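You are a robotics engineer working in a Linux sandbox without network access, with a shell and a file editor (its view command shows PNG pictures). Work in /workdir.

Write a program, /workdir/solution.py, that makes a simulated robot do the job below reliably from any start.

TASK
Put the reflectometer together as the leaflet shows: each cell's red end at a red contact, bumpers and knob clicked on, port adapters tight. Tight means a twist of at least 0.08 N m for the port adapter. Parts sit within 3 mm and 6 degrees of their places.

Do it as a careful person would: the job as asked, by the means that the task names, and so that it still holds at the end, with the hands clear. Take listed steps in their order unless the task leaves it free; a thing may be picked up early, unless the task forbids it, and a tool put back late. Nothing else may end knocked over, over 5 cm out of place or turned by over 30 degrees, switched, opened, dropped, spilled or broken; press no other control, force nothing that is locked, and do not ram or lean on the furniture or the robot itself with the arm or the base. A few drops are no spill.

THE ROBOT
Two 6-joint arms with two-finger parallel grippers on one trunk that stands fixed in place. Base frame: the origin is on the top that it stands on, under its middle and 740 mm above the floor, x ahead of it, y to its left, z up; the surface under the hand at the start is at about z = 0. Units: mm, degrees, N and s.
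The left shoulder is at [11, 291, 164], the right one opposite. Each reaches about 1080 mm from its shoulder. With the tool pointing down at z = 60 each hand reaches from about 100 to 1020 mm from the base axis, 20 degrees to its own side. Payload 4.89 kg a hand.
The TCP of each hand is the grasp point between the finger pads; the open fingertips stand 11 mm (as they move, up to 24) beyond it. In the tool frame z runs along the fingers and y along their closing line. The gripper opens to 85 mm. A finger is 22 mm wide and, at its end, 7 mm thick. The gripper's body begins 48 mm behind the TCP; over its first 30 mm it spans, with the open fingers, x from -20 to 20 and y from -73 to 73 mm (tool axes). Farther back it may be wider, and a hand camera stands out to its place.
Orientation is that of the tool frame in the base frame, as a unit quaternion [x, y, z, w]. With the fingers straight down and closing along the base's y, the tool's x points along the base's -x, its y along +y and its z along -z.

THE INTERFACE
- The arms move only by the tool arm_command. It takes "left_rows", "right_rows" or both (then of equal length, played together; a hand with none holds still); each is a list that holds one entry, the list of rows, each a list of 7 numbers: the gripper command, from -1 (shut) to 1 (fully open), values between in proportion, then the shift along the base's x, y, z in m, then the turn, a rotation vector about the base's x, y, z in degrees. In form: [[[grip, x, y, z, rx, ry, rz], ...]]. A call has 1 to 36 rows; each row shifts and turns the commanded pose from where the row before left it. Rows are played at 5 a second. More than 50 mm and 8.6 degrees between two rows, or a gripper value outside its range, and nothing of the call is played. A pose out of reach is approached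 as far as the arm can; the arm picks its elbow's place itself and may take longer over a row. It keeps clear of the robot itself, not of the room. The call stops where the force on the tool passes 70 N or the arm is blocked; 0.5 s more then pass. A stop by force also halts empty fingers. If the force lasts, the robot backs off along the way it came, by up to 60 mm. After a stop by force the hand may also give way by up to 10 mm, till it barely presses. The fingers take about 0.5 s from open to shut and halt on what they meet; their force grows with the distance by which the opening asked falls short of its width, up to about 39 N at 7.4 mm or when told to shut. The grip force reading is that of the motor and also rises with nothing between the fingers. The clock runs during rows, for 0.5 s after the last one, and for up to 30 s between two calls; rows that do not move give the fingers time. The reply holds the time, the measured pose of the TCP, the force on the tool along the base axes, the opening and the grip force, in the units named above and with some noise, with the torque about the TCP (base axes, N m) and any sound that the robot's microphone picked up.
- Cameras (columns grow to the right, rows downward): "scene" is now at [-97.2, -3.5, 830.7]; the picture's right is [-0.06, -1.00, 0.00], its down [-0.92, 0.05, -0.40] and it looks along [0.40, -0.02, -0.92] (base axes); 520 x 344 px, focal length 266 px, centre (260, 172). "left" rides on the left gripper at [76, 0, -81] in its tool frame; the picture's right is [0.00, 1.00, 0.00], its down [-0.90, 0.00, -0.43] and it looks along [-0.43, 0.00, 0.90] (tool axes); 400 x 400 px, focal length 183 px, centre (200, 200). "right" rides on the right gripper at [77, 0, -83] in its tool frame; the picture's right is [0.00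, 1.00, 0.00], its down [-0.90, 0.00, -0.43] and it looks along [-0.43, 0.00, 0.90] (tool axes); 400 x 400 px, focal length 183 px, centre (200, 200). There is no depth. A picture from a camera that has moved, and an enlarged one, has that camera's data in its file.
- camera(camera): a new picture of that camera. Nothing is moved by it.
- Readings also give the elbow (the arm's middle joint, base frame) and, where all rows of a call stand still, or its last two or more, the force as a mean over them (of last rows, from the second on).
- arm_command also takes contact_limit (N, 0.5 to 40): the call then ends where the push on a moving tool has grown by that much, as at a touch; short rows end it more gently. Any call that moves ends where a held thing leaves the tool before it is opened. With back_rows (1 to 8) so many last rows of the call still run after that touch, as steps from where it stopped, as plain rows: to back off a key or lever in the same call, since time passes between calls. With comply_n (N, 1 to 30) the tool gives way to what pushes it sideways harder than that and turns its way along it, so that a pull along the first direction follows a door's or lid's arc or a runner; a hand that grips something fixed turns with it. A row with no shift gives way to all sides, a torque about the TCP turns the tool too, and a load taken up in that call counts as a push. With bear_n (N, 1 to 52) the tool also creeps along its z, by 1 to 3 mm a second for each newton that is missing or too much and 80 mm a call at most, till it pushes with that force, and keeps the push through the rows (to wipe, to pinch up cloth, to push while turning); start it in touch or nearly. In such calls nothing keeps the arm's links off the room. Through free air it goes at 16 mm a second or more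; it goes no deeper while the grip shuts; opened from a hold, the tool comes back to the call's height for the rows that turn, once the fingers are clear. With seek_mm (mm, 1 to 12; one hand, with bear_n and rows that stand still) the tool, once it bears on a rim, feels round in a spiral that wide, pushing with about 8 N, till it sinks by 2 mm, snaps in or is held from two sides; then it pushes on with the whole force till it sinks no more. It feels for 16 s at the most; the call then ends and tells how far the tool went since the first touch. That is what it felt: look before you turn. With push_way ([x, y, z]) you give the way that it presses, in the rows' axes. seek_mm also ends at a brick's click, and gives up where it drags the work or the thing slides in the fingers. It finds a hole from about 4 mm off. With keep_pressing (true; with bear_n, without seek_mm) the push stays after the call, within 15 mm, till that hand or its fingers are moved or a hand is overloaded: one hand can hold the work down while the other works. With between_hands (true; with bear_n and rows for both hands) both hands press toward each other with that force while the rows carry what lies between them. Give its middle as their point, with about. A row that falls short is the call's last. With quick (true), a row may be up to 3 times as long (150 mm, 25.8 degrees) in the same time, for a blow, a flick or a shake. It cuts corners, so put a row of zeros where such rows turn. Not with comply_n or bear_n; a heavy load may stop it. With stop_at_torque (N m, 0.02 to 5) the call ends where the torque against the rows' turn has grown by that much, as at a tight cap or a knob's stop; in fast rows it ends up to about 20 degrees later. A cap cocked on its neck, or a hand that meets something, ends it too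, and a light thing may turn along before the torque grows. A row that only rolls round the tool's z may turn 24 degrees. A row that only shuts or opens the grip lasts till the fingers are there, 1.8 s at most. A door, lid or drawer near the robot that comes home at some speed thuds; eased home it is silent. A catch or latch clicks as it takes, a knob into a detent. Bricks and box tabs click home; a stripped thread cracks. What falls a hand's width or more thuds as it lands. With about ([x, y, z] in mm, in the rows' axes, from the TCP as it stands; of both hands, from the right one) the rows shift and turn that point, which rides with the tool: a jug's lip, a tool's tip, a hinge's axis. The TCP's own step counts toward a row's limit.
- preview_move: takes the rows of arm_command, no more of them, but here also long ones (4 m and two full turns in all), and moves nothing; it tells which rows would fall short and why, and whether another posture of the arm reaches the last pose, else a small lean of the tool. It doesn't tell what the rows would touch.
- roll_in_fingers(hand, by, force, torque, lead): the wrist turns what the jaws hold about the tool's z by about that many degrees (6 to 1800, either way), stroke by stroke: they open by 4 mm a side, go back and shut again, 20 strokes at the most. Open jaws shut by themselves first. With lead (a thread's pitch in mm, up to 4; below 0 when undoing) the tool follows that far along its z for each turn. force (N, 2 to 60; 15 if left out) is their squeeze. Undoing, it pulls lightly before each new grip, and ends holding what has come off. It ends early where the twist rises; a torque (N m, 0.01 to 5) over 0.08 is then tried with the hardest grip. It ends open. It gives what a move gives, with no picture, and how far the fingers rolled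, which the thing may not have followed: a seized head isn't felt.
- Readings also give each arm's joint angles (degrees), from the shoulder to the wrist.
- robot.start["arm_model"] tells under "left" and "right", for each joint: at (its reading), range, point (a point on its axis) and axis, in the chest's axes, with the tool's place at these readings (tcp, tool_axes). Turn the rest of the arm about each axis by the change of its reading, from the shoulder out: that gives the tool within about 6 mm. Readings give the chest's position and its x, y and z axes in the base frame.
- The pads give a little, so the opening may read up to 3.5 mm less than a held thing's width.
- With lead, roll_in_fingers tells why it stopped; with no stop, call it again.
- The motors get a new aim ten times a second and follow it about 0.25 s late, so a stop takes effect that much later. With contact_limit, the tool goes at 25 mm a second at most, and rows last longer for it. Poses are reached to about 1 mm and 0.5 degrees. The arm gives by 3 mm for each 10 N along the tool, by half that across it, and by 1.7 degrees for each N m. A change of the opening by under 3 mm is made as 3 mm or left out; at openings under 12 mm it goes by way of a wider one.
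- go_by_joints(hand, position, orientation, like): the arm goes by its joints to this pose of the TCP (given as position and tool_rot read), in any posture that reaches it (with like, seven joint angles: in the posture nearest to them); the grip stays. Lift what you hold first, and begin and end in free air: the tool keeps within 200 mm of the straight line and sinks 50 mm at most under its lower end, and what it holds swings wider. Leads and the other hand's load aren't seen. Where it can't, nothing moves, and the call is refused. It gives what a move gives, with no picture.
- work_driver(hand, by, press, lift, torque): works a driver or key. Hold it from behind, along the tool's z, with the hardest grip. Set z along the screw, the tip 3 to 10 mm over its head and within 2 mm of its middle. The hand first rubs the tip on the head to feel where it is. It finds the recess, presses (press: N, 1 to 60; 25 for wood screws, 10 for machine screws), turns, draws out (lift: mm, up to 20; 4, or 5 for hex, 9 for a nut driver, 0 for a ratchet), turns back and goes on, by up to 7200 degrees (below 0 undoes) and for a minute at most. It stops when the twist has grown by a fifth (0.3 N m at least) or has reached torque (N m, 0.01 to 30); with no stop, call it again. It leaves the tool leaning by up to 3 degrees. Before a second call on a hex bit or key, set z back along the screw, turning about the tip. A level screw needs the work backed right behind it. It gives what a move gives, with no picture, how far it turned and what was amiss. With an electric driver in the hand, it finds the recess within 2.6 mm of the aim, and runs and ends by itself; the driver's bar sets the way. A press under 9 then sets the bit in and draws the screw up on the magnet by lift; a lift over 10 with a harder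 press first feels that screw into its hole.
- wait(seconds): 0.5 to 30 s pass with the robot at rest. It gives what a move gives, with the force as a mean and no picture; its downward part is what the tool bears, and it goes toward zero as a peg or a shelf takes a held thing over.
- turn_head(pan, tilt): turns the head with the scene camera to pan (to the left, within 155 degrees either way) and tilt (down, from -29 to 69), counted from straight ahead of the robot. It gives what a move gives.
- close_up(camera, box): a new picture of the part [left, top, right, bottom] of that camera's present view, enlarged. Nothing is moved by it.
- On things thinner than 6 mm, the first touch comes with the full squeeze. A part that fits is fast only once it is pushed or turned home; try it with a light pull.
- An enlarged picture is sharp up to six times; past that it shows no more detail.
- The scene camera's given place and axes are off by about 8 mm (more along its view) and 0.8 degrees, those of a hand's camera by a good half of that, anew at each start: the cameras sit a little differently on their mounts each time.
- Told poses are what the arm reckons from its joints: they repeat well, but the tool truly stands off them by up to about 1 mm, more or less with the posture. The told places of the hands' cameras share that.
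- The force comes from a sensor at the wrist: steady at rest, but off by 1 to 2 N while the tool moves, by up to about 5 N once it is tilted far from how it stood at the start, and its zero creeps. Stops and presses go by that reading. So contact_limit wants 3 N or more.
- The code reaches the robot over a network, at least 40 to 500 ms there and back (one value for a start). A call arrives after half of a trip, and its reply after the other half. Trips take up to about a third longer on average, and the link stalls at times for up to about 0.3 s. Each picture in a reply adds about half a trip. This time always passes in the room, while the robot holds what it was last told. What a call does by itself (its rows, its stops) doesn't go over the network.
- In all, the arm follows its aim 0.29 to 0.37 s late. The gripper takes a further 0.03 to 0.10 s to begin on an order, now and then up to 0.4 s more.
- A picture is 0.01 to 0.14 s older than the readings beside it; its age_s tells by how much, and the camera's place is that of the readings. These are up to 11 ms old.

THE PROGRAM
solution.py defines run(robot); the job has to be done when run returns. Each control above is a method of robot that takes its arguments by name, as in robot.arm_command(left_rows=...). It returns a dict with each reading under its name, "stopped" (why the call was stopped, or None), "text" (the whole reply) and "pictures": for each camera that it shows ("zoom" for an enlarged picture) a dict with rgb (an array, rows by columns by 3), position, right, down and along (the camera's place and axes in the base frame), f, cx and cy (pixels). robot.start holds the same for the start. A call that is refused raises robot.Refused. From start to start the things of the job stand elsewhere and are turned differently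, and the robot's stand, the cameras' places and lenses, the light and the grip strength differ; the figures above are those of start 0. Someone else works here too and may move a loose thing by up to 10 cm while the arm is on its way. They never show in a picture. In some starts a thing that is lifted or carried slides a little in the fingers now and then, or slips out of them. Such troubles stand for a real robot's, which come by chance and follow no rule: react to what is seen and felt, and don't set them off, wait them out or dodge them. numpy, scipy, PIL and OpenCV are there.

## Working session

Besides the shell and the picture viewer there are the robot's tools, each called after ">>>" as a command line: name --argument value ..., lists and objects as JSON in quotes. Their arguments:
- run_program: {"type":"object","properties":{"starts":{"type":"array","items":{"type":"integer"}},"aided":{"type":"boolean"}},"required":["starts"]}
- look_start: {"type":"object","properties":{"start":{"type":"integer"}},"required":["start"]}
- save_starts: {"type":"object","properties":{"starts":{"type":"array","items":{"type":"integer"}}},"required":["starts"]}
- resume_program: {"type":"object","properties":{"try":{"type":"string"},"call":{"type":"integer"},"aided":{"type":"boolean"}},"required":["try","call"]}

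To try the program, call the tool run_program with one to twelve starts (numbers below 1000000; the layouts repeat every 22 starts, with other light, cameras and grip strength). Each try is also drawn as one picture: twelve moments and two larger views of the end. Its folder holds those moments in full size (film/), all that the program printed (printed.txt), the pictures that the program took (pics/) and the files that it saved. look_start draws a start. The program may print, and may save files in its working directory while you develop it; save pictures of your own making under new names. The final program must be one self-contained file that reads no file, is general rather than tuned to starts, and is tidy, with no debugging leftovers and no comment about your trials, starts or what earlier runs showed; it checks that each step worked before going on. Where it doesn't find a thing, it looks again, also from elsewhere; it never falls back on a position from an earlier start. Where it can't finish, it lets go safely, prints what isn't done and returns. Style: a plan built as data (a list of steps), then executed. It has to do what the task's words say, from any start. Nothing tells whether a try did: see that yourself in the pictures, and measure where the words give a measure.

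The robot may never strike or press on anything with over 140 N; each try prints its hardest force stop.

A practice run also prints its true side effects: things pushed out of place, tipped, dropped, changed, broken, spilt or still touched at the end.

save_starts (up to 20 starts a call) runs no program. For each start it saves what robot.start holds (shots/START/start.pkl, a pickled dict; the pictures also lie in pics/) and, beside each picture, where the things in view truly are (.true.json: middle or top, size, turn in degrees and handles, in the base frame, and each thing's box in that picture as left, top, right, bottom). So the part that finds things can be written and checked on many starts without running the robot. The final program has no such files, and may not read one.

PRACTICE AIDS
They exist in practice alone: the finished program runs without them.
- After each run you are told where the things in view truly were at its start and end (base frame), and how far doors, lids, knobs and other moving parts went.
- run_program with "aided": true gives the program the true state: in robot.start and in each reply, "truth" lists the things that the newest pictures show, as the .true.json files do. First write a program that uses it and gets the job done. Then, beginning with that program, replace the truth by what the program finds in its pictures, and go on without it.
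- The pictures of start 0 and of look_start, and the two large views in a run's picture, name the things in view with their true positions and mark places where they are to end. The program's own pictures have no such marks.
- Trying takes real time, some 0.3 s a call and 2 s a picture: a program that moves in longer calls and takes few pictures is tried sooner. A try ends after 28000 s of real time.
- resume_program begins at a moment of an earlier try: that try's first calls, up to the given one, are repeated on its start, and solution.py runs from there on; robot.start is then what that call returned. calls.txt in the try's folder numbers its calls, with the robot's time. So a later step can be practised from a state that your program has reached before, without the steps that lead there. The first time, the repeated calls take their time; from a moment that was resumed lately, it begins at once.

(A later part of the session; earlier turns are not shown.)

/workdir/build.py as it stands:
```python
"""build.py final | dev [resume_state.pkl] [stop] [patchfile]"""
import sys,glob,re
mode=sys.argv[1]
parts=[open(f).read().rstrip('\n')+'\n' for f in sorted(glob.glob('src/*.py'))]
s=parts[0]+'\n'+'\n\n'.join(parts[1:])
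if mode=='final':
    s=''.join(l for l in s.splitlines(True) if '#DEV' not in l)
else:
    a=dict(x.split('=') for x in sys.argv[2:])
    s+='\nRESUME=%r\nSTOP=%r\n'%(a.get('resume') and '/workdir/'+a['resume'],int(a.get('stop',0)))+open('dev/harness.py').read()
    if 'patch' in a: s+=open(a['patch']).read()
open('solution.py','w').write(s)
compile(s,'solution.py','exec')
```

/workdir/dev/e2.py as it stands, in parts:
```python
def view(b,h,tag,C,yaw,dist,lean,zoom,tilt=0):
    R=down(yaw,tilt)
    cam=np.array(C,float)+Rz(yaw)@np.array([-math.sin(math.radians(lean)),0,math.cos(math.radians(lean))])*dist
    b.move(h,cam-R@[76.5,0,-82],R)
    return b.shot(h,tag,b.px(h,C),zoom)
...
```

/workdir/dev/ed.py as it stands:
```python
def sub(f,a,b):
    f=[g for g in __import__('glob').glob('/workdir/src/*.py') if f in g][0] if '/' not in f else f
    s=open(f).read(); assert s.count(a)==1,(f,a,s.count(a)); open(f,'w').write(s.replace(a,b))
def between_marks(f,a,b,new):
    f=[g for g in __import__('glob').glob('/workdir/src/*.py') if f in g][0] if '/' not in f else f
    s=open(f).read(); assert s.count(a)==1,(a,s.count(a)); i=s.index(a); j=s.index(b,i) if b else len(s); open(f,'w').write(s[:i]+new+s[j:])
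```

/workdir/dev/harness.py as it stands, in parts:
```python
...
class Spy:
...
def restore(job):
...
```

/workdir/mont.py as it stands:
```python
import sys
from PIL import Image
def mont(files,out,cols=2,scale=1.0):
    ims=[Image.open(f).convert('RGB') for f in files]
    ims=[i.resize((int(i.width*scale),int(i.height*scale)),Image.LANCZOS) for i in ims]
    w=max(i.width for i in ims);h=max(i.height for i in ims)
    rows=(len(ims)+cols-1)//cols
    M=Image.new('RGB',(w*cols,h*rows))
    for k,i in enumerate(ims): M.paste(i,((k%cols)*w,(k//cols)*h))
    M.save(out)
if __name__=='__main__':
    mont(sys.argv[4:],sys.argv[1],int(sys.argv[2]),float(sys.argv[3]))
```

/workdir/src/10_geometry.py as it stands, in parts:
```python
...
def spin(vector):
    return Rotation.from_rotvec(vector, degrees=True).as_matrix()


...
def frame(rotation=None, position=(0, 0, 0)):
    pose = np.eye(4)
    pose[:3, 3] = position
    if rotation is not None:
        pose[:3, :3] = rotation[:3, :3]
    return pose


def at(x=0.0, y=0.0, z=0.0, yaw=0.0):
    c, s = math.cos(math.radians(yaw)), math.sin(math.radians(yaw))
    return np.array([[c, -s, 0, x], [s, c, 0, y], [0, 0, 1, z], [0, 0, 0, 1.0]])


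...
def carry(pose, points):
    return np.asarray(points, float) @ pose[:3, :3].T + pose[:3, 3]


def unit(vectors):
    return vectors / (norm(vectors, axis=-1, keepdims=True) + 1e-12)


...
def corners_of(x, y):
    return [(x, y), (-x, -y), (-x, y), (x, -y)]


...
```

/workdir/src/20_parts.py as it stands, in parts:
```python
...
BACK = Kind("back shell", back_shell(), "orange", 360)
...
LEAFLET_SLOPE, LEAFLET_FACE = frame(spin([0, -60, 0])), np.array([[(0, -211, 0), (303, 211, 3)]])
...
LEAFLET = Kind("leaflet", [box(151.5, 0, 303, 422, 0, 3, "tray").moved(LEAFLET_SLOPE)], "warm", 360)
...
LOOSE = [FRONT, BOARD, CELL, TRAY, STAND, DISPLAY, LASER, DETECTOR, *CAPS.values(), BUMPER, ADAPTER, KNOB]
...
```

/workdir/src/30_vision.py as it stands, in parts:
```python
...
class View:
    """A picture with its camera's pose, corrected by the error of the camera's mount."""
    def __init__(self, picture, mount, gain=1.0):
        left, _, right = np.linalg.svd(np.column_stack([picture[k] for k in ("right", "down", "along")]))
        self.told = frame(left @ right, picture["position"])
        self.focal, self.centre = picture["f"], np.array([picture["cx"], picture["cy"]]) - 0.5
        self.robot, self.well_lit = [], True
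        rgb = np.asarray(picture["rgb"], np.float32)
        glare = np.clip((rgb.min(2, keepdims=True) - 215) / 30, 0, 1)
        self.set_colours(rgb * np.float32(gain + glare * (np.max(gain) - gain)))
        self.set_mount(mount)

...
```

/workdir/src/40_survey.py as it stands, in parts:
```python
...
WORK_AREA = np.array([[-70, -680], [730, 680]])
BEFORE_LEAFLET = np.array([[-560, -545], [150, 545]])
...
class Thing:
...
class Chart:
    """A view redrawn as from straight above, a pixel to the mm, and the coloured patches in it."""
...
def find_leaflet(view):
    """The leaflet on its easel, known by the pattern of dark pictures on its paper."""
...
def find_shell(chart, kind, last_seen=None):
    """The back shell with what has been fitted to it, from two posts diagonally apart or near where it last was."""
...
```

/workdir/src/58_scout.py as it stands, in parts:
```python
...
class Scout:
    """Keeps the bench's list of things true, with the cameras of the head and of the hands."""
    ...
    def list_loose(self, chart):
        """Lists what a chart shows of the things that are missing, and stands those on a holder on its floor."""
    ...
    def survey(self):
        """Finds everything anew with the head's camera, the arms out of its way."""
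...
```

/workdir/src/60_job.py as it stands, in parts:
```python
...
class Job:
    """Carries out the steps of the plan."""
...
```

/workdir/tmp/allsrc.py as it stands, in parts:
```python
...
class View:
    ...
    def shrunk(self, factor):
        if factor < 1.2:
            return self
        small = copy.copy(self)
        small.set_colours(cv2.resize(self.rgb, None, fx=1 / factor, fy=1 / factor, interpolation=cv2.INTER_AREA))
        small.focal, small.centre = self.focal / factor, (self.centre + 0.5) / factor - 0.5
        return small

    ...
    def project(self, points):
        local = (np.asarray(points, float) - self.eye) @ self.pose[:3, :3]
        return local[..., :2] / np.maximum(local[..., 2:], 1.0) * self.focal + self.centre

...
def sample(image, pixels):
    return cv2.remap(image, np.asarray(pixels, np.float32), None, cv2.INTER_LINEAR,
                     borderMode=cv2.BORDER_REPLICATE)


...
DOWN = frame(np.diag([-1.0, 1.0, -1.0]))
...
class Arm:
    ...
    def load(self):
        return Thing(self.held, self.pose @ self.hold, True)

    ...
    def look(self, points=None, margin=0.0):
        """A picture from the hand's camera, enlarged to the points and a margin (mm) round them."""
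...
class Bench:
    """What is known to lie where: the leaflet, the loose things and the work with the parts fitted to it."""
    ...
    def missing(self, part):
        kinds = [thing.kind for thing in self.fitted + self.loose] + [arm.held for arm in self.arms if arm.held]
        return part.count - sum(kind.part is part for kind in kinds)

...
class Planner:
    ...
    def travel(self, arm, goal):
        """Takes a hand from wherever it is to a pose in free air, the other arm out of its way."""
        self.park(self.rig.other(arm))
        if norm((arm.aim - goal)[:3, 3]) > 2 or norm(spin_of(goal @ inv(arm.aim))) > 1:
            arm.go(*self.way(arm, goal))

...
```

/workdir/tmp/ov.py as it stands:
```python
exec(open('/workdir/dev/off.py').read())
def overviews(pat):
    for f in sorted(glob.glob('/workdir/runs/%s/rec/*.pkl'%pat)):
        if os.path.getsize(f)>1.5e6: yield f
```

>>> run_program --starts '[14,15,16,17,18,19,20,21,10,13]'

```text
start 14: the program ran to its end; ended at 1272 s after 537 calls; force stops 0; side effects: none; picture: runs/023_start14/film.png
truly, at the start (base frame, mm): back shell middle [294.0, 141.0, 22.0], turned -100.0 degrees; banded cell middle [274.0, -55.0, 15.0], turned -99.0 degrees; banded cell middle [268.0, -93.0, 15.0], turned -99.0 degrees; banded cell middle [262.0, -130.0, 15.0], turned -99.0 degrees; laser module middle [467.0, -226.0, 9.0], turned 99.0 degrees; detector module middle [164.0, -39.0, 9.0], turned -111.0 degrees; keypad board middle [470.0, 442.0, 26.0], turned 73.0 degrees; display module middle [136.0, -276.0, 6.0], turned -38.0 degrees; blue key cap middle [472.0, 74.0, 10.0], turned 83.0 degrees; red key cap middle [415.0, -41.0, 10.0], turned 168.0 degrees; front shell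 middle [249.0, 344.0, 14.0], turned 0.0 degrees; jog knob middle [371.0, -241.0, 7.0], turned -37.0 degrees; port adapter middle [410.0, 43.0, 10.0], turned 167.0 degrees; port adapter middle [556.0, -184.0, 10.0], turned -153.0 degrees; corner bumper middle [458.0, 278.0, 8.0], turned 2.0 degrees; corner bumper middle [425.0, 170.0, 8.0], turned -73.0 degrees
truly, at the end (base frame, mm): back shell middle [294.0, 144.0, 22.0], turned -100.0 degrees; keypad board middle [295.0, 143.0, 37.0], turned -100.0 degrees; display module middle [296.0, 175.0, 31.0], turned 80.0 degrees; blue key cap middle [256.0, 114.0, 35.0], turned 13.0 degrees; front shell middle [294.0, 143.0, 41.0], turned -100.0 degrees; jog knob middle [313.0, 89.0, 48.0], turned -2.0 degrees; port adapter middle [343.0, 192.0, 60.0], turned -157.0 degrees; corner bumper middle [222.0, 57.0, 41.0], turned -4.0 degrees; corner bumper middle [333.0, 38.0, 41.0], turned 82.0 degrees; corner bumper middle [256.0, 250.0, 41.0], turned -97.0 degrees; corner bumper middle [366.0, 231.0, 41.0], turned -167.0 degrees
The reflectometer is together.

start 15: the program ran to its end; ended at 1306 s after 573 calls; force stops 0; side effects: none; picture: runs/023_start15/film.png
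truly, at the start (base frame, mm): back shell middle [246.0, 10.0, 22.0], turned -174.0 degrees; banded cell middle [116.0, -116.0, 9.0], turned -112.0 degrees; banded cell middle [351.0, -144.0, 9.0], turned -32.0 degrees; banded cell middle [345.0, -234.0, 9.0], turned 26.0 degrees; laser module middle [302.0, -324.0, 9.0], turned -144.0 degrees; detector module middle [409.0, -180.0, 9.0], turned 165.0 degrees; keypad board middle [505.0, 350.0, 27.0], turned 29.0 degrees; display module middle [580.0, -309.0, 6.0], turned -136.0 degrees; green key cap middle [267.0, -409.0, 10.0], turned 171.0 degrees; yellow key cap middle [454.0, -62.0, 10.0], turned -160.0 degrees; blue key cap middle [452.0, -120.0, 10.0], turned -155.0 degrees; red key cap middle [342.0, -466.0, 10.0], turned -93.0 degrees; front shell middle [136.0, 235.0, 14.0], turned 132.0 degrees; jog knob middle [412.0, -364.0, 7.0], turned 28.0 degrees; port adapter middle [495.0, -269.0, 10.0], turned -140.0 degrees; port adapter middle [455.0, -266.0, 10.0], turned -85.0 degrees
truly, at the end (base frame, mm): back shell middle [249.0, 5.0, 22.0], turned -174.0 degrees; banded cell middle [282.0, 9.0, 12.0], turned 7.0 degrees; detector module middle [177.0, -3.0, 12.0], turned -173.0 degrees; keypad board middle [249.0, 5.0, 37.0], turned -173.0 degrees; display module middle [280.0, 13.0, 31.0], turned -174.0 degrees; yellow key cap middle [184.0, 4.0, 35.0], turned 177.0 degrees; blue key cap middle [209.0, 34.0, 35.0], turned -53.0 degrees; front shell middle [248.0, 4.0, 41.0], turned -173.0 degrees; jog knob middle [202.0, -28.0, 48.0], turned 94.0 degrees; corner bumper middle [352.0, -40.0, 41.0], turned -18.0 degrees; corner bumper middle [158.0, -62.0, 41.0], turned -115.0 degrees; corner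 bumper middle [340.0, 71.0, 41.0], turned 22.0 degrees; corner bumper middle [145.0, 49.0, 41.0], turned 178.0 degrees
The reflectometer is together.

start 16: the program ran to its end; ended at 1222 s after 538 calls; force stops 0; side effects: none; picture: runs/023_start16/film.png
truly, at the start (base frame, mm): back shell middle [292.0, 26.0, 22.0], turned 91.0 degrees; banded cell middle [166.0, -82.0, 9.0], turned -20.0 degrees; banded cell middle [297.0, -170.0, 15.0], turned -86.0 degrees; banded cell middle [57.0, -223.0, 9.0], turned -68.0 degrees; laser module middle [234.0, -339.0, 9.0], turned 15.0 degrees; detector module middle [377.0, -499.0, 9.0], turned 40.0 degrees; keypad board middle [399.0, 350.0, 29.0], turned 100.0 degrees; display module middle [505.0, -381.0, 6.0], turned -173.0 degrees; green key cap middle [418.0, -116.0, 10.0], turned 14.0 degrees; yellow key cap middle [393.0, -381.0, 10.0], turned -146.0 degrees; blue key cap middle [482.0, -260.0, 10.0], turned -21.0 degrees; red key cap middle [485.0, -310.0, 10.0], turned 131.0 degrees; front shell middle [240.0, 307.0, 14.0], turned -89.0 degrees; jog knob middle [342.0, -329.0, 7.0], turned -129.0 degrees; port adapter middle [457.0, -108.0, 10.0], turned 96.0 degrees; port adapter middle [406.0, -272.0, 10.0], turned -74.0 degrees
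truly, at the end (base frame, mm): back shell middle [292.0, 26.0, 22.0], turned 92.0 degrees; keypad board middle [291.0, 26.0, 37.0], turned 92.0 degrees; display module middle [297.0, -6.0, 31.0], turned -88.0 degrees; green key cap middle [296.0, 62.0, 35.0], turned 66.0 degrees; front shell middle [292.0, 26.0, 41.0], turned 92.0 degrees; jog knob middle [263.0, 75.0, 48.0], turned -67.0 degrees; port adapter middle [254.0, -31.0, 60.0], turned 163.0 degrees; port adapter middle [252.0, 9.0, 60.0], turned 62.0 degrees; corner bumper middle [345.0, 125.0, 41.0], turned 144.0 degrees; corner bumper middle [350.0, -70.0, 41.0], turned 162.0 degrees; corner bumper middle [233.0, 122.0, 41.0], turned 40.0 degrees; corner bumper middle [238.0, -73.0, 41.0], turned 9.0 degrees
The reflectometer is together.

start 17: the program did not end by itself; ended at 94 s after 28 calls; force stops 0; side effects: none; picture: runs/023_start17/film.png
truly, at the start (base frame, mm): back shell middle [313.0, -38.0, 22.0], turned -91.0 degrees; banded cell middle [278.0, -194.0, 15.0], turned -96.0 degrees; banded cell middle [274.0, -232.0, 15.0], turned -96.0 degrees; banded cell middle [131.0, -225.0, 9.0], turned 69.0 degrees; detector module middle [483.0, -386.0, 9.0], turned 16.0 degrees; keypad board middle [464.0, 291.0, 29.0], turned -57.0 degrees; display module middle [163.0, -76.0, 6.0], turned -68.0 degrees; yellow key cap middle [344.0, -429.0, 10.0], turned 23.0 degrees; blue key cap middle [396.0, -232.0, 10.0], turned 63.0 degrees; red key cap middle [240.0, -329.0, 10.0], turned 56.0 degrees; front shell middle [122.0, 200.0, 14.0], turned -171.0 degrees; jog knob middle [300.0, -383.0, 7.0], turned -165.0 degrees; port adapter middle [447.0, -228.0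, 10.0], turned 163.0 degrees; port adapter middle [392.0, -291.0, 10.0], turned -169.0 degrees; corner bumper middle [329.0, 109.0, 8.0], turned 99.0 degrees; corner bumper middle [458.0, 7.0, 8.0], turned 42.0 degrees
truly, at the end (base frame, mm): back shell middle [313.0, -38.0, 22.0], turned -91.0 degrees; banded cell middle [278.0, -194.0, 15.0], turned -96.0 degrees; banded cell middle [274.0, -232.0, 15.0], turned -96.0 degrees; banded cell middle [131.0, -225.0, 9.0], turned 69.0 degrees; laser module middle [259.0, -512.0, 9.0], turned 27.0 degrees; detector module middle [483.0, -386.0, 9.0], turned 16.0 degrees; keypad board middle [464.0, 291.0, 29.0], turned -57.0 degrees; display module middle [163.0, -76.0, 6.0], turned -68.0 degrees; blue key cap middle [396.0, -232.0, 10.0], turned 63.0 degrees; red key cap middle [240.0, -329.0, 10.0], turned 56.0 degrees; front shell middle [122.0, 200.0, 14.0], turned -171.0 degrees; jog knob middle [300.0, -383.0, 7.0], turned -165.0 degrees; port adapter middle [447.0, -228.0, 10.0], turned 163.0 degrees; port adapter middle [392.0, -291.0, 10.0], turned -169.0 degrees; corner bumper middle [329.0, 109.0, 8.0], turned 99.0 degrees; corner bumper middle [458.0, 7.0, 8.0], turned 42.0 degrees

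start 18: the program ran to its end; ended at 1307 s after 574 calls; force stops 0; side effects: none; picture: runs/023_start18/film.png
truly, at the start (base frame, mm): back shell middle [295.0, 70.0, 22.0], turned -90.0 degrees; banded cell middle [179.0, -87.0, 9.0], turned -29.0 degrees; banded cell middle [322.0, -162.0, 15.0], turned -79.0 degrees; banded cell middle [330.0, -200.0, 15.0], turned -79.0 degrees; laser module middle [394.0, -355.0, 9.0], turned -133.0 degrees; detector module middle [158.0, -160.0, 9.0], turned -154.0 degrees; keypad board middle [452.0, 368.0, 27.0], turned -101.0 degrees; display module middle [135.0, 75.0, 6.0], turned -166.0 degrees; green key cap middle [423.0, -284.0, 10.0], turned -83.0 degrees; yellow key cap middle [474.0, -13.0, 10.0], turned -53.0 degrees; front shell middle [241.0, 389.0, 14.0], turned 99.0 degrees; jog knob middle [222.0, -184.0, 7.0], turned -33.0 degrees; port adapter middle [413.0, -82.0, 10.0], turned -80.0 degrees; port adapter middle [431.0, -185.0, 10.0], turned -40.0 degrees; corner bumper middle [460.0, 221.0, 8.0], turned -145.0 degrees; corner bumper middle [422.0, 112.0, 8.0], turned 160.0 degrees
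truly, at the end (base frame, mm): back shell middle [296.0, 72.0, 22.0], turned -90.0 degrees; keypad board middle [296.0, 72.0, 37.0], turned -91.0 degrees; display module middle [292.0, 103.0, 31.0], turned -90.0 degrees; yellow key cap middle [289.0, 8.0, 35.0], turned -24.0 degrees; front shell middle [296.0, 72.0, 41.0], turned -90.0 degrees; jog knob middle [322.0, 22.0, 48.0], turned -20.0 degrees; corner bumper middle [239.0, -26.0, 41.0], turned -149.0 degrees; corner bumper middle [351.0, -27.0, 41.0], turned 144.0 degrees; corner bumper middle [352.0, 169.0, 41.0], turned -143.0 degrees; corner bumper middle [240.0, 170.0, 41.0], turned 106.0 degrees
The reflectometer is together.

start 19: the program ran to its end; ended at 1321 s after 544 calls; force stops 0; side effects: none; picture: runs/023_start19/film.png
truly, at the start (base frame, mm): back shell middle [233.0, 18.0, 22.0], turned 169.0 degrees; banded cell middle [255.0, -258.0, 15.0], turned -90.0 degrees; banded cell middle [172.0, -230.0, 9.0], turned 1.0 degrees; banded cell middle [255.0, -334.0, 15.0], turned -90.0 degrees; laser module middle [322.0, -425.0, 9.0], turned -102.0 degrees; detector module middle [284.0, -122.0, 9.0], turned 29.0 degrees; keypad board middle [451.0, 262.0, 25.0], turned 29.0 degrees; display module middle [368.0, -317.0, 6.0], turned 118.0 degrees; green key cap middle [553.0, -470.0, 10.0], turned -141.0 degrees; yellow key cap middle [451.0, -471.0, 10.0], turned -34.0 degrees; blue key cap middle [511.0, -401.0, 10.0], turned -114.0 degrees; red key cap middle [397.0, -402.0, 10.0], turned 78.0 degrees; front shell middle [161.0, 248.0, 14.0], turned 86.0 degrees; jog knob middle [482.0, -563.0, 7.0], turned 161.0 degrees; port adapter middle [380.0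, -159.0, 10.0], turned -134.0 degrees; port adapter middle [460.0, -254.0, 10.0], turned 105.0 degrees
truly, at the end (base frame, mm): back shell middle [234.0, 18.0, 22.0], turned 169.0 degrees; keypad board middle [233.0, 18.0, 37.0], turned 169.0 degrees; display module middle [265.0, 15.0, 31.0], turned 169.0 degrees; front shell middle [233.0, 17.0, 41.0], turned 169.0 degrees; jog knob middle [179.0, 1.0, 48.0], turned -108.0 degrees; port adapter middle [280.0, -33.0, 60.0], turned -31.0 degrees; corner bumper middle [341.0, 53.0, 41.0], turned -146.0 degrees; corner bumper middle [126.0, -18.0, 41.0], turned 85.0 degrees; corner bumper middle [319.0, -57.0, 41.0], turned 13.0 degrees; corner bumper middle [148.0, 92.0, 41.0], turned 54.0 degrees
The reflectometer is together.

start 20: the program did not end by itself; ended at 93 s after 28 calls; force stops 0; side effects: none; picture: runs/023_start20/film.png
truly, at the start (base frame, mm): back shell middle [231.0, 13.0, 22.0], turned -5.0 degrees; banded cell middle [207.0, -112.0, 9.0], turned 73.0 degrees; banded cell middle [265.0, -233.0, 15.0], turned 175.0 degrees; banded cell middle [124.0, -130.0, 9.0], turned 8.0 degrees; laser module middle [532.0, -305.0, 9.0], turned 111.0 degrees; detector module middle [501.0, -421.0, 9.0], turned 146.0 degrees; keypad board middle [411.0, 337.0, 29.0], turned 81.0 degrees; display module middle [435.0, -143.0, 6.0], turned 174.0 degrees; blue key cap middle [439.0, -78.0, 10.0], turned 164.0 degrees; red key cap middle [220.0, -377.0, 10.0], turned 15.0 degrees; front shell middle [227.0, 282.0, 14.0], turned -104.0 degrees; jog knob middle [356.0, -345.0, 7.0], turned 173.0 degrees; port adapter middle [452.0, -230.0, 10.0], turned 67.0 degrees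; port adapter middle [381.0, -206.0, 10.0], turned 118.0 degrees; corner bumper middle [387.0, 76.0, 8.0], turned 126.0 degrees; corner bumper middle [419.0, 130.0, 8.0], turned 67.0 degrees
truly, at the end (base frame, mm): back shell middle [231.0, 13.0, 22.0], turned -5.0 degrees; banded cell middle [207.0, -112.0, 9.0], turned 73.0 degrees; banded cell middle [265.0, -233.0, 15.0], turned 175.0 degrees; banded cell middle [124.0, -130.0, 9.0], turned 8.0 degrees; keypad board middle [411.0, 337.0, 29.0], turned 81.0 degrees; display module middle [435.0, -143.0, 6.0], turned 174.0 degrees; blue key cap middle [439.0, -78.0, 10.0], turned 164.0 degrees; front shell middle [227.0, 282.0, 14.0], turned -104.0 degrees; jog knob middle [356.0, -345.0, 7.0], turned 173.0 degrees; corner bumper middle [387.0, 76.0, 8.0], turned 126.0 degrees; corner bumper middle [419.0, 130.0, 8.0], turned 67.0 degrees; corner bumper middle [399.0, -12.0, 8.0], turned -159.0 degrees; corner bumper middle [449.0, -18.0, 8.0], turned -79.0 degrees; cell rest middle [255.0, -195.0, 8.0], turned -90.0 degrees; board rest middle [385.0, 304.0, 8.0], turned -87.0 degrees; leaflet middle [604.0, -10.0, 133.0], turned -90.0 degrees

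start 21: the program ran to its end; ended at 1541 s after 663 calls; force stops 0; side effects: none; picture: runs/023_start21/film.png
truly, at the start (base frame, mm): back shell middle [297.0, 22.0, 22.0], turned -92.0 degrees; banded cell middle [327.0, -107.0, 9.0], turned -139.0 degrees; banded cell middle [91.0, -184.0, 9.0], turned 144.0 degrees; banded cell middle [165.0, -185.0, 9.0], turned -138.0 degrees; laser module middle [238.0, -438.0, 9.0], turned -170.0 degrees; keypad board middle [424.0, 274.0, 29.0], turned -93.0 degrees; display module middle [487.0, -292.0, 6.0], turned -156.0 degrees; yellow key cap middle [447.0, -58.0, 10.0], turned 103.0 degrees; blue key cap middle [295.0, -340.0, 10.0], turned 14.0 degrees; red key cap middle [407.0, -109.0, 10.0], turned 115.0 degrees; front shell middle [178.0, 253.0, 14.0], turned -14.0 degrees; jog knob middle [454.0, -451.0, 7.0], turned -26.0 degrees; port adapter middle [399.0, -171.0, 10.0], turned 0.0 degrees; port adapter middle [335.0, -270.0, 10.0], turned -166.0 degrees; corner bumper middle [427.0, 161.0, 8.0], turned 119.0 degrees; corner bumper middle [411.0, 29.0, 8.0], turned -75.0 degrees
truly, at the end (base frame, mm): back shell middle [297.0, 20.0, 22.0], turned -93.0 degrees; keypad board middle [297.0, 20.0, 37.0], turned -93.0 degrees; display module middle [295.0, 52.0, 31.0], turned -92.0 degrees; front shell middle [297.0, 21.0, 41.0], turned -92.0 degrees; corner bumper middle [358.0, 116.0, 41.0], turned 143.0 degrees; corner bumper middle [349.0, -80.0, 41.0], turned -93.0 degrees; corner bumper middle [246.0, 121.0, 41.0], turned -157.0 degrees; corner bumper middle [237.0, -75.0, 41.0], turned 105.0 degrees
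Trying again: the fingers met something on their way down to the cell.
Trying again: the corner bumper slipped out of the fingers.
Trying again: the port adapter slipped out of the fingers.
Trying again: the port adapter slipped out of the fingers.
The reflectometer is together.

start 10: the program ran to its end; ended at 1303 s after 583 calls; force stops 0; side effects: none; picture: runs/023_start10/film.png
truly, at the start (base frame, mm): back shell middle [182.0, -38.0, 22.0], turned 49.0 degrees; banded cell middle [253.0, -231.0, 15.0], turned -78.0 degrees; banded cell middle [261.0, -268.0, 15.0], turned -78.0 degrees; banded cell middle [270.0, -305.0, 15.0], turned -78.0 degrees; laser module middle [61.0, -285.0, 9.0], turned -125.0 degrees; detector module middle [335.0, -393.0, 9.0], turned 160.0 degrees; keypad board middle [452.0, 230.0, 29.0], turned 92.0 degrees; display module middle [363.0, -308.0, 6.0], turned -88.0 degrees; yellow key cap middle [331.0, -565.0, 10.0], turned 19.0 degrees; blue key cap middle [449.0, -431.0, 10.0], turned -31.0 degrees; red key cap middle [450.0, -195.0, 10.0], turned 84.0 degrees; front shell middle [201.0, 263.0, 14.0], turned -85.0 degrees; jog knob middle [359.0, -478.0, 7.0], turned -106.0 degrees; port adapter middle [426.0, -335.0, 10.0], turned 142.0 degrees; port adapter middle [402.0, -443.0, 10.0], turned 161.0 degrees; corner bumper middle [392.0, 57.0, 8.0], turned -12.0 degrees
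truly, at the end (base frame, mm): back shell middle [180.0, -39.0, 22.0], turned 49.0 degrees; keypad board middle [180.0, -39.0, 37.0], turned 49.0 degrees; display module middle [162.0, -65.0, 31.0], turned 49.0 degrees; red key cap middle [247.0, -13.0, 35.0], turned -125.0 degrees; front shell middle [180.0, -39.0, 41.0], turned 49.0 degrees; jog knob middle [192.0, 17.0, 48.0], turned -15.0 degrees; port adapter middle [113.0, -54.0, 60.0], turned -102.0 degrees; port adapter middle [140.0, -24.0, 60.0], turned -91.0 degrees; corner bumper middle [74.0, -75.0, 41.0], turned -98.0 degrees; corner bumper middle [203.0, 72.0, 41.0], turned -85.0 degrees; corner bumper middle [287.0, -2.0, 41.0], turned 74.0 degrees; corner bumper middle [158.0, -149.0, 41.0], turned -34.0 degrees
Trying again: the fingers shut to 0.0 mm on the detector module.
Trying again: the detector module does not lie as it seemed to.
The reflectometer is together.

start 13: the program ran to its end; ended at 1336 s after 585 calls; force stops 0; side effects: none; picture: runs/023_start13/film.png
truly, at the start (base frame, mm): back shell middle [187.0, -69.0, 22.0], turned 91.0 degrees; banded cell middle [260.0, -244.0, 15.0], turned -92.0 degrees; banded cell middle [168.0, -265.0, 9.0], turned 85.0 degrees; banded cell middle [270.0, -404.0, 9.0], turned -72.0 degrees; laser module middle [391.0, -352.0, 9.0], turned 1.0 degrees; detector module middle [206.0, -541.0, 9.0], turned 125.0 degrees; keypad board middle [457.0, 231.0, 30.0], turned 167.0 degrees; display module middle [377.0, -193.0, 6.0], turned 14.0 degrees; green key cap middle [281.0, -532.0, 10.0], turned 124.0 degrees; yellow key cap middle [494.0, -374.0, 10.0], turned 175.0 degrees; blue key cap middle [431.0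, -565.0, 10.0], turned -22.0 degrees; red key cap middle [331.0, -522.0, 10.0], turned 39.0 degrees; front shell middle [145.0, 215.0, 14.0], turned 132.0 degrees; jog knob middle [439.0, -427.0, 7.0], turned 131.0 degrees; port adapter middle [461.0, -301.0, 10.0], turned -148.0 degrees; port adapter middle [406.0, -279.0, 10.0], turned -85.0 degrees
truly, at the end (base frame, mm): back shell middle [186.0, -69.0, 22.0], turned 90.0 degrees; laser module middle [186.0, -35.0, 12.0], turned 91.0 degrees; keypad board middle [186.0, -69.0, 37.0], turned 91.0 degrees; display module middle [191.0, -101.0, 31.0], turned 91.0 degrees; yellow key cap middle [192.0, -5.0, 35.0], turned -52.0 degrees; front shell middle [186.0, -69.0, 41.0], turned 91.0 degrees; jog knob middle [159.0, -19.0, 48.0], turned -150.0 degrees; port adapter middle [147.0, -85.0, 60.0], turned -87.0 degrees; port adapter middle [147.0, -125.0, 60.0], turned 6.0 degrees; corner bumper middle [243.0, -166.0, 41.0], turned 129.0 degrees; corner bumper middle [131.0, -167.0, 41.0], turned -48.0 degrees; corner bumper middle [130.0, 29.0, 41.0], turned 80.0 degrees; corner bumper middle [242.0, 30.0, 41.0], turned -110.0 degrees
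Trying again: the display module slipped out of the fingers.
Trying again: the display module slipped out of the fingers.
The reflectometer is together.
```

```bash
cd /workdir; python3 summ.py 023; tail -5 runs/023_start17/printed.txt; tail -4 runs/023_start17/log.txt | cut -c1-200;  tail -4 runs/023_start20/log.txt | cut -c1-200; free -m
```

```text
023_start10 1: 0.2 | 2: -0.2 | 3: -0.2 | 4: na na na 3.0 3.2~-0.1 | 5: X X L E0 0.2 | 6: -0.2 | 7: -0.9 | 8: -0.2 | 9: -0.2 | 10: -0.4 | 11: -0.2 | 12: -0.1 | 13: 0.1 f1.4 p0.3* | 14: -0.1 f1.2 p0.1* | 15: 0.3 f1.3 p-0.0* | 16: -0.2 f1.2 p0.1* | 17: 0.3 R f-0.3 | 18: 0.3 R f-0.3 | 19: -0.6 f1.3 p-0.0* | 20: END leaflet 510 0
023_start13 1: -0.5 | 2: 0.2 | 3: -0.1 | 4: 0.4 | 5: 0.2 | 6: -0.4 | 7: -0.3 | 8: 0.1 | 9: <0.67 x2.7 y0.5 z-4.2 p1.4> 0.1 | 10: DOWN <0.67 x1.8 y0.3 z-2.4 p1.3> -0.3 | 11: SLIP L E0 SLIP L E0 -0.3 | 12: 0.2 | 13: 0.1 f1.2 p0.2* | 14: 0.3 f1.5 p0.5* | 15: -0.1 f1.3 p0.2* | 16: <0.84 x-1.5 y0.3 z4.2 p-0.9> -1.2 f1.3 p0.2* | 17: -0.1 R f-0.2 | 18: -0.1 R f-0.0 | 19: -0.8 f1.1 p0.0* | 20: END leaflet 509 0
023_start14 1: -0.3 | 2: 0.2 | 3: -0.5 | 4: -0.1 | 5: -0.1 | 6: -0.7 | 7: -0.4 | 8: -1.0 | 9: <0.72 x2.1 y-0.2 z-2.3 p1.3> -0.1 | 10: -0.6 | 11: na na -0.3 | 12: 0.4 | 13: 0.3 f1.2 p0.1* | 14: 0.4 f1.6 p0.3* | 15: 0.0 f1.3 p0.2* | 16: 0.2 f1.3 p0.0* | 17: 0.4 R f-0.2 | 18: 0.9 R f-0.2 | 19: -0.2 f1.6 p0.1* | 20: END leaflet 511 -0
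023_start15 1: -0.0 | 2: -0.1 | 3: -0.1 | 4: 2.8 3.2~3.0 2.7~2.0 | 5: -0.2 | 6: 1.1 | 7: <0.67 x3.7 y0.3 z-4.0 p1.2> -0.0 | 8: -0.3 | 9: 0.0 | 10: DOWN -0.4 | 11: 0.0 | 12: -0.0 | 13: 0.5 f1.5 p0.4* | 14: 2.0 f1.4 p0.4* | 15: 0.0 f1.7 p0.5* | 16: 7.3~0.5 f1.8 p0.7* | 17: 0.4 R f-0.7 | 18: 0.2 R f-0.5 | 19: -0.7 f1.3 p0.3* | 20: END leaflet 511 0
023_start16 1: -0.0 | 2: -0.2 | 3: -0.3 | 4: -0.2 | 5: 0.2 | 6: -0.6 | 7: -0.3 | 8: -0.1 | 9: -0.4 | 10: -0.7 | 11: -0.4 | 12: 0.1 | 13: 0.3 f1.5 p0.4* | 14: 0.3 f1.6 p0.5* | 15: -0.1 f1.4 p0.6* | 16: 0.1 f1.5 p0.2* | 17: -0.1 R f-0.0 | 18: 0.3 R f-0.3 | 19: -0.5 f1.1 p0.1* | 20: END leaflet 507 -1
023_start17 1:
023_start18 1: 0.0 | 2: -0.1 | 3: -0.4 | 4: -0.2 | 5: 0.2 | 6: -0.6 | 7: -0.2 | 8: -0.4 | 9: -0.3 | 10: <0.72 x2.9 y-0.0 z-3.5 p1.2> -0.6 | 11: 0.6 | 12: L L L L L E0 -0.2 | 13: 0.1 f1.6 p0.4* | 14: 0.1 f1.9 p0.7* | 15: 3.3~-0.2 f1.7 p0.5* | 16: 0.5 f1.7 p0.4* | 17: 0.3 R f0.3 | 18: 0.2 R f0.5 | 19: -0.9 f1.6 p0.1* | 20: END leaflet 512 -0
023_start19 1: 0.3 | 2: -0.3 | 3: -0.3 | 4: 3.5 0.1 | 5: 0.1 | 6: -0.3 | 7: <0.76 x2.0 y0.3 z-3.3 p2.4> 0.0 | 8: <0.73 x-7.4 y-0.2 z7.7 p19.1> -0.3 | 9: <0.75 x1.6 y-0.1 z-1.9 p2.3> 9.1~2.2 | 10: -0.0 | 11: -0.1 | 12: 0.2 | 13: 0.1 f1.7 p0.7* | 14: -0.0 f1.7 p0.7* | 15: 0.1 f1.5 p0.1* | 16: 0.3 f1.7 p0.4* | 17: 0.2 R f-0.4 | 18: 0.1 R f-0.5 | 19: -0.6 f1.3 p0.1* | 20: END leaflet 504 -1
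023_start20 1:
023_start21 1: X 0.3 | 2: 0.2 | 3: -0.1 | 4: 6.0 <0.99 x-1.7 y-0.5 z2.1 p0.1> 3.1~-0.4 | 5: -0.2 | 6: 0.4 | 7: 9.5~0.8 | 8: -0.8 | 9: -0.0 | 10: -0.0 | 11: 1.1 | 12: 15.7 15.1~-0.3 | 13: 0.4 f1.3 p-0.0* | 14: 0.1 f1.3 p0.1* | 15: SLIP L E2 DOWN DOWN 0.3 f1.3 p0.2* | 16: -0.0 f1.7 p0.4* | 17: 0.6 R f0.2 | 18: SLIP L E0 SLIP L E0 0.2 R f0.3 | 19: -0.7 f1.2 p0.1* | 20: END leaflet 506 -3
calibration view <315.57 -39.95 -6.87 y-90.60 t0.00> 0.83
    #27 t93/89 r 19  [288.4, -20.5, 129.8] F [0.2, -0.7, 0.4] Tz 0.02 o 85.20 0.20  
calibration view <314.60 -35.78 -6.91 y-90.61 t0.00> 0.84
calibrated right <313.51 -37.92 0.00 y-90.62 t0.00> 0.83 [0.71 2.59 -6.36] [-0.03 0.42 0.19]
calibration view <228.68 15.20 5.20 y-4.97 t0.00> 0.70
    #27 t92/88 r 19  [203.1, 23.6, 130.1] F [-0.6, -0.2, 0.9] Tz 0.01 o 85.00 0.10  
calibration view <229.43 11.05 4.98 y-4.91 t0.00> 0.71
calibrated right <230.79 13.41 0.00 y-4.98 t0.00> 0.71 [-2.25 -2.81 4.46] [-0.11 -0.13 -0.01]
               total        used        free      shared  buff/cache   available
Mem:            3984         520        3030          13         666        3464
Swap:              0           0           0
```

```bash
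cd /workdir && (dmesg 2>/dev/null | grep -i -E "oom|killed" | tail -4); cat /sys/fs/cgroup/memory.events 2>/dev/null; cat runs/023_start17/printed.txt; cat > tmp/e7.py <<'E'
exec(open('dev/ed.py').read())
between_marks('40','    places = np.array(list(itertools.product(range(300','    pose, match = likeliest','''    small, found = view.shrunk(8), []
    for x, yaw in itertools.product(range(300, 700, 8), range(-12, 13, 3)):
        places = np.array([(x, y, 0) for y in range(-400, 400, 8)])
        pixels = small.project(carry(at(yaw=yaw) @ LEAFLET_SLOPE, face) + places[:, None])
        seen = sample(small.traits[..., 0], pixels)
        match = unit(seen - seen.mean(1, keepdims=True)) @ unit(ink.mean() - ink)
        found.append((at(*places[match.argmax()], yaw), match.max()))
''')
E
python3 tmp/e7.py; python3 build.py dev; cat > tmp/t18.py <<'E'
exec(open('/workdir/tmp/ov.py').read())
import resource
def note(*a): pass
def m(t): print(t,resource.getrusage(0).ru_maxrss//1024,'MB','%.1f'%time.process_time())
m('start')
v,d=load('/workdir/runs/023_start20/rec/0012.pkl'); m('view')
lf=find_leaflet(v); m('leaflet')
ch=Chart(v,WORK_AREA); m('chart'); sh=find_shell(ch,BACK); m('shell')
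b=Bench([]); b.leaflet,b.work=Thing(LEAFLET,lf),Thing(BACK,sh)
Scout(None,b,None).list_loose(Chart(v,lf[:2,3]+BEFORE_LEAFLET)); m('loose'); print([(k.name,b.missing(k)) for k in LOOSE if b.missing(k)])
E
ls runs/023_start20/rec; python3 tmp/t18.py
```

```text
0012.pkl
0015.pkl
0017.pkl
0019.pkl
0024.pkl
0026.pkl
0028.pkl
start 81 MB 0.7
view 355 MB 1.8
leaflet 355 MB 3.8
chart 355 MB 4.0
shell 355 MB 7.8
loose 355 MB 21.5
[('board rest', 1)]
```

```bash
cd /workdir && X='^trim|lim5|^mark|^work' W=220 ./st 023_start15 4 40 | tail -n +9; X='^trim|lim5|^mark|^work' W=200 ./st 023_start21 1 60 | grep -B7 -A12 SETBACK
```

```text
#101 t226 r1  [301.7 -324.7 30.7] F [-0.1 0.3 1.0] o 26.00 41.50  
#103 t233 r30  [212.4 6.4 88.7] F [0.5 0.3 -0.7] o 26.00 41.50  
in hand laser module 0.86 81 [1.29 0.34 0.21] [-0.03 -1.54 0.31] @0105
#106 t235 r3  [212.4 7.6 89.2] F [-0.2 0.2 -0.2] o 26.00 41.60  
#110 t245 r11 lim4 [212.9 7.8 36.8] F [1.1 0.1 0.9] o 26.00 41.30 row 7  TOUCH 
proud 2.82 [-0.09 0.12]
#111 t247 r7  [212.8 7.5 89.0] F [0.6 0.6 -0.8] o 26.00 42.60  
in hand laser module 0.84 84 [0.53 0.18 0.12] [0.00 -0.21 -0.09] @0113
#117 t257 r11 lim4 [213.0 7.8 37.1] F [0.0 0.4 0.8] o 26.00 41.80 row 6  TOUCH 
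proud 3.22 [0.04 -0.20]
#118 t262 r2 {'bear_n': 7 'seek_mm': 5} [214.8 4.7 36.9] F [0.9 -1.8 1.6] o 26.00 42.20 row 2  it sank and bears again or is held from two sides {'the right tool went since the first touch': [1.9 -3.0 -0.1]}
sought 3.02 True [1.84 -3.30]
#119 t265 r7  [212.4 9.4 89.7] F [0.5 0.4 -0.8] o 26.00 41.60  
#121 t266 r2  [214.6 7.3 89.3] F [-0.3 0.3 -0.8] o 26.00 41.50  
in hand laser module 0.88 78 [-0.68 -0.28 0.01] [-0.02 0.19 0.05] @0122
#127 t279 r11 lim4 [215.1 5.2 36.9] F [0.2 0.4 0.6] o 26.00 41.90 row 7  TOUCH 
proud 2.71 [0.45 -0.25]
#128 t284 r2 {'bear_n': 7 'seek_mm': 5} [215.9 1.8 36.2] F [1.0 -2.5 1.8] o 26.00 41.50 row 2  it sank and bears again or is held from two sides {'the right tool went since the first touch': [0.6 -3.5 -0.2]}
sought 2.01 True [1.25 -3.65]
in hand laser module 0.84 102 [0.68 0.26 0.27] [-0.01 1.87 -0.02] @0129
misfit [4.48 1.77 1.05]
#130 t286 r1  [215.9 2.6 36.1] F [0.0 1.2 -0.3] o 30.80 0.00  
#131 t288 r6  [215.8 3.7 84.9] F [0.0 0.8 0.0] o 30.80 0.00  
inspect laser module <-0.52 0.15 0.01 y-0.09 t0.13> 0.98 likeness 1.00 @0133
=== step 5 detector module call 133 cpu 36.88
pick cell <325.89 -106.72 0.00 y-49.55 t0.00> right grip(7,0,y0,w18.4) lie 0 True 34.15 [14.54 385.90 30.82 -61.81 -0.18 0.38] room 136.54
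#30 t108 r31  [348.4 -133.2 82.7] F [-0.4 0.6 0.0] o 27.60 0.00  
sighted cell <327.21 -107.35 -1.98 y-49.46 t0.01> 0.86 off [1.33 -0.63 -1.98] @0031
pick cell <327.21 -107.35 -1.98 y-49.46 t0.01> right grip(7,0,y0,w18.4) lie 0 True 29.76 [20.12 383.72 28.46 -68.92 -0.09 0.24] room 132.40
#33 t112 r6  [343.3 -126.1 83.3] F [-0.4 -0.2 0.2] o 27.60 0.10  
again cell <327.14 -107.40 -1.24 y-49.46 t0.15> 0.95 off [-0.07 -0.05 0.74] @0034
#36 t117 r10 lim4 [333.6 -114.6 33.0] F [-0.6 -0.3 0.6] o 27.60 0.10 row 10  TOUCH 
SETBACK the fingers met something on their way down to the cell
pick cell <327.13 -107.36 0.00 y-49.46 t0.00> right grip(7,0,y0,w18.4) lie 0 True 32.13 [14.41 386.81 30.82 -61.58 -0.19 0.38] room 136.61
#38 t121 r11  [349.6 -133.6 84.9] F [-0.4 0.8 -0.4] o 27.60 0.00  
sighted cell <326.98 -107.25 -1.87 y-49.43 t0.07> 0.84 off [-0.15 0.12 -1.87] @0039
pick cell <326.98 -107.25 -1.87 y-49.43 t0.07> right grip(7,0,y0,w18.4) lie 0 True 32.85 [14.40 386.85 28.93 -61.51 -0.19 0.38] room 136.26
#41 t124 r2  [351.2 -136.3 84.8] F [-0.3 0.3 -0.2] o 27.60 0.10  
again cell <327.03 -107.30 -1.68 y-49.41 t0.96> 0.82 off [0.05 -0.05 0.20] @0042
#44 t129 r10 lim4 [334.0 -116.6 31.8] F [-0.2 0.5 0.3] o 27.60 0.20  
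#45 t131 r1  [334.1 -116.7 32.0] F [-0.3 0.6 1.1] o 17.90 22.40  
#47 t135 r16  [310.0 86.7 90.4] F [1.0 0.7 -0.2] o 17.90 22.90  
in hand cell 0.92 85 [0.70 -0.36 0.09] [-0.08 -0.37 0.74] @0049
#52 t145 r21 lim4 [311.5 87.6 35.3] F [0.8 1.2 0.7] o 17.90 22.70 row 20  TOUCH 
proud 0.30 [0.26 -0.01]
```

```bash
cd /workdir && ls shots/1 shots/1/pics; python3 - <<'E'
import json,glob
d=json.load(open(glob.glob('/workdir/shots/1/pics/*scene*.true.json')[0]))
print(type(d), d.keys() if isinstance(d,dict) else len(d))
for t in (d if isinstance(d,list) else d.get('things',[])):
    if any(k in str(t) for k in('laser','display','detector','back shell')): print(t)
E
ls runs/ | head -30; ls pics tmp | head -80
```

```text
shots/1:
pics
start.pkl

shots/1/pics:
000_left.json
000_left.png
000_left.true.json
000_right.json
000_right.png
000_right.true.json
000_scene.json
000_scene.png
000_scene.true.json
<class 'dict'> dict_keys(['time_s', 'things'])
{'name': 'back shell', 'centre': [169.0, 114.0, 22.0], 'size': [220.0, 136.0, 44.0], 'yaw': -3.0, 'tilt': 0, 'foot_top_z': [0.0, 44.0], 'box': [226, 175, 277, 237]}
{'name': 'laser module', 'centre': [116.0, -17.0, 9.0], 'size': [26.0, 60.0, 17.0], 'yaw': 28.0, 'tilt': 0, 'foot_top_z': [0.0, 17.0], 'box': [274, 221, 291, 232]}
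{'name': 'detector module', 'centre': [148.0, -268.0, 9.0], 'size': [22.0, 38.0, 17.0], 'yaw': -7.0, 'tilt': 0, 'foot_top_z': [0.0, 17.0], 'box': [344, 232, 357, 242]}
{'name': 'display module', 'centre': [395.0, -25.0, 6.0], 'size': [88.0, 56.0, 11.0], 'yaw': 124.0, 'tilt': 0, 'foot_top_z': [0.0, 11.0], 'box': [287, 157, 311, 174]}
002_start1
003_start0
004_start0
005_start0
006_start0
007_start1
007_start24
007_start26
007_start29
007_start31
007_start5
007_start6
007_start8
008_start1
008_start24
008_start26
008_start5
009_start24
010_start24
011_start24
012_start24
013_start24
014_start24
015_start24
016_start24
017_start1
017_start24
017_start26
017_start5
018_start0
pics:

tmp:
a.png
allsrc.py
b.png
cal0.pkl
dr.py
e1.py
e2.py
e3.py
e4.py
e5.py
e6.py
e7.py
ih.py
mount0.pkl
o1.txt
o2.txt
ov.py
p1.py
p2.py
src_018
src_v1
survey_1.pkl
survey_24.pkl
survey_26.pkl
survey_29.pkl
survey_31.pkl
survey_5.pkl
survey_6.pkl
survey_8.pkl
t.py
t10.py
t11.py
t12.py
t13.py
t14.py
t15.py
t16.py
t17.py
t18.py
t2.py
t3.py
t4.py
t5.py
t6.py
t7.py
t8.py
t9.py
```

```bash
cd /workdir && ls runs/002_start1 runs/003_start0 runs/004_start0 runs/002_start1/pics runs/003_start0/pics | head -90 | tr '\n' ' '; cat pix
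```

```text
runs/002_start1: pics  runs/002_start1/pics: 000_left.json 000_left.png 000_right.json 000_right.png 000_scene.json 000_scene.png  runs/003_start0: calls.txt film film.png pics printed.txt solution.py  runs/003_start0/pics: 000_left.json 000_left.png 000_right.json 000_right.png 000_scene.json 000_scene.png 002_scene.json 002_scene.png 003_zoom.json 003_zoom.png 004_zoom.json 004_zoom.png 005_zoom.json 005_zoom.png 006_zoom.json 006_zoom.png 007_zoom.json 007_zoom.png 008_zoom.json 008_zoom.png 009_zoom.json 009_zoom.png 010_zoom.json 010_zoom.png 011_zoom.json 011_zoom.png 012_zoom.json 012_zoom.png 014_zoom.json 014_zoom.png  runs/004_start0: calls.txt film film.png log.txt pics printed.txt shots.pkl solution.py #!/bin/bash
# pix 'runglob' 'pattern' cols scale [max]
fs=""; rm -f /workdir/tmp/m.png
for d in $(ls -d /workdir/runs/$1*); do for n in $(grep -A1 -E "$2" $d/log.txt | grep -o "fit/[0-9b]*" | head -${5:-99}); do fs="$fs $d/$n.jpg"; done; done
echo $fs | sed 's#/workdir/runs/##g; s#/fit/#:#g; s#.jpg##g; s#_start#s#g'
python3 /workdir/mont.py /workdir/tmp/m.png $3 $4 $fs
```

```bash
cd /workdir && cat > tmp/p3.py <<'E'

def run(robot):
    robot = Spy(robot)
    job = Job(robot); restore(job)
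    job.scout.survey()
    b = job.bench
    whole = robot.camera(camera="scene")["pictures"]["scene"]
    v = View(whole, job.rig.mount)
    P = b.leaflet.pose @ LEAFLET_SLOPE
    arm = job.rig.arms[0]
    for n, (u, w) in enumerate([(222, -50), (135, 152), (50, -105), (222, 50)]):
        p = carry(P, [u, w, 3])
        tool = frame(spin([0, 0, 0]) @ DOWN[:3, :3], p + [-75, 0, 25]) @ frame(spin([0, -20, 0]))
        job.planner.travel(arm, tool)
        view = arm.look(carry(P, [(u + a, w + c, 3) for a, c in corners_of(48, 56)]))
        cv2.imwrite("leaf%d.png" % n, np.clip(view.rgb, 0, 255).astype(np.uint8)[..., ::-1])
E
sed -i 's/self.set_colours(rgb \* np.float32(gain + glare \* (np.max(gain) - gain)))/gain = np.float32(gain)\n        self.set_colours(rgb * (gain + glare * (gain.max() - gain)))/' src/30_vision.py; python3 build.py dev patch=tmp/p3.py
```

```text
(no output)
```

>>> resume_program --try "023_start16" --call 0

```text
refused: call: 1 to 538 in that try
```

>>> resume_program --try "023_start16" --call 1

```text
start 16: the program ran to its end; ended at 112 s after 38 calls; force stops 0; side effects: none; picture: runs/024_start16/film.png
truly, at the start (base frame, mm): back shell middle [292.0, 26.0, 22.0], turned 91.0 degrees; banded cell middle [166.0, -82.0, 9.0], turned -20.0 degrees; banded cell middle [297.0, -170.0, 15.0], turned -86.0 degrees; banded cell middle [57.0, -223.0, 9.0], turned -68.0 degrees; laser module middle [234.0, -339.0, 9.0], turned 15.0 degrees; detector module middle [377.0, -499.0, 9.0], turned 40.0 degrees; keypad board middle [399.0, 350.0, 29.0], turned 100.0 degrees; display module middle [505.0, -381.0, 6.0], turned -173.0 degrees; green key cap middle [418.0, -116.0, 10.0], turned 14.0 degrees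; yellow key cap middle [393.0, -381.0, 10.0], turned -146.0 degrees; blue key cap middle [482.0, -260.0, 10.0], turned -21.0 degrees; red key cap middle [485.0, -310.0, 10.0], turned 131.0 degrees; front shell middle [240.0, 307.0, 14.0], turned -89.0 degrees; jog knob middle [342.0, -329.0, 7.0], turned -129.0 degrees; port adapter middle [457.0, -108.0, 10.0], turned 96.0 degrees; port adapter middle [406.0, -272.0, 10.0], turned -74.0 degrees
truly, at the end (base frame, mm): back shell middle [292.0, 26.0, 22.0], turned 91.0 degrees; banded cell middle [166.0, -82.0, 9.0], turned -20.0 degrees; banded cell middle [297.0, -170.0, 15.0], turned -86.0 degrees; banded cell middle [57.0, -223.0, 9.0], turned -68.0 degrees; laser module middle [234.0, -339.0, 9.0], turned 15.0 degrees; keypad board middle [399.0, 350.0, 29.0], turned 100.0 degrees; display module middle [505.0, -381.0, 6.0], turned -173.0 degrees; green key cap middle [418.0, -116.0, 10.0], turned 14.0 degrees; front shell middle [240.0, 307.0, 14.0], turned -89.0 degrees; jog knob middle [342.0, -329.0, 7.0], turned -129.0 degrees; port adapter middle [457.0, -108.0, 10.0], turned 96.0 degrees; corner bumper middle [416.0, 170.0, 8.0], turned 172.0 degrees; corner bumper middle [426.0, 108.0, 8.0], turned 175.0 degrees; corner bumper middle [420.0, 21.0, 8.0], turned 54.0 degrees; corner bumper middle [378.0, -122.0, 8.0], turned -84.0 degrees; leaflet middle [598.0, 16.0, 133.0], turned -91.0 degrees
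```

```bash
cd /workdir && python3 mont.py tmp/m.png 2 1.7 runs/024_start16/leaf*.png
```

```text
(no output)
```

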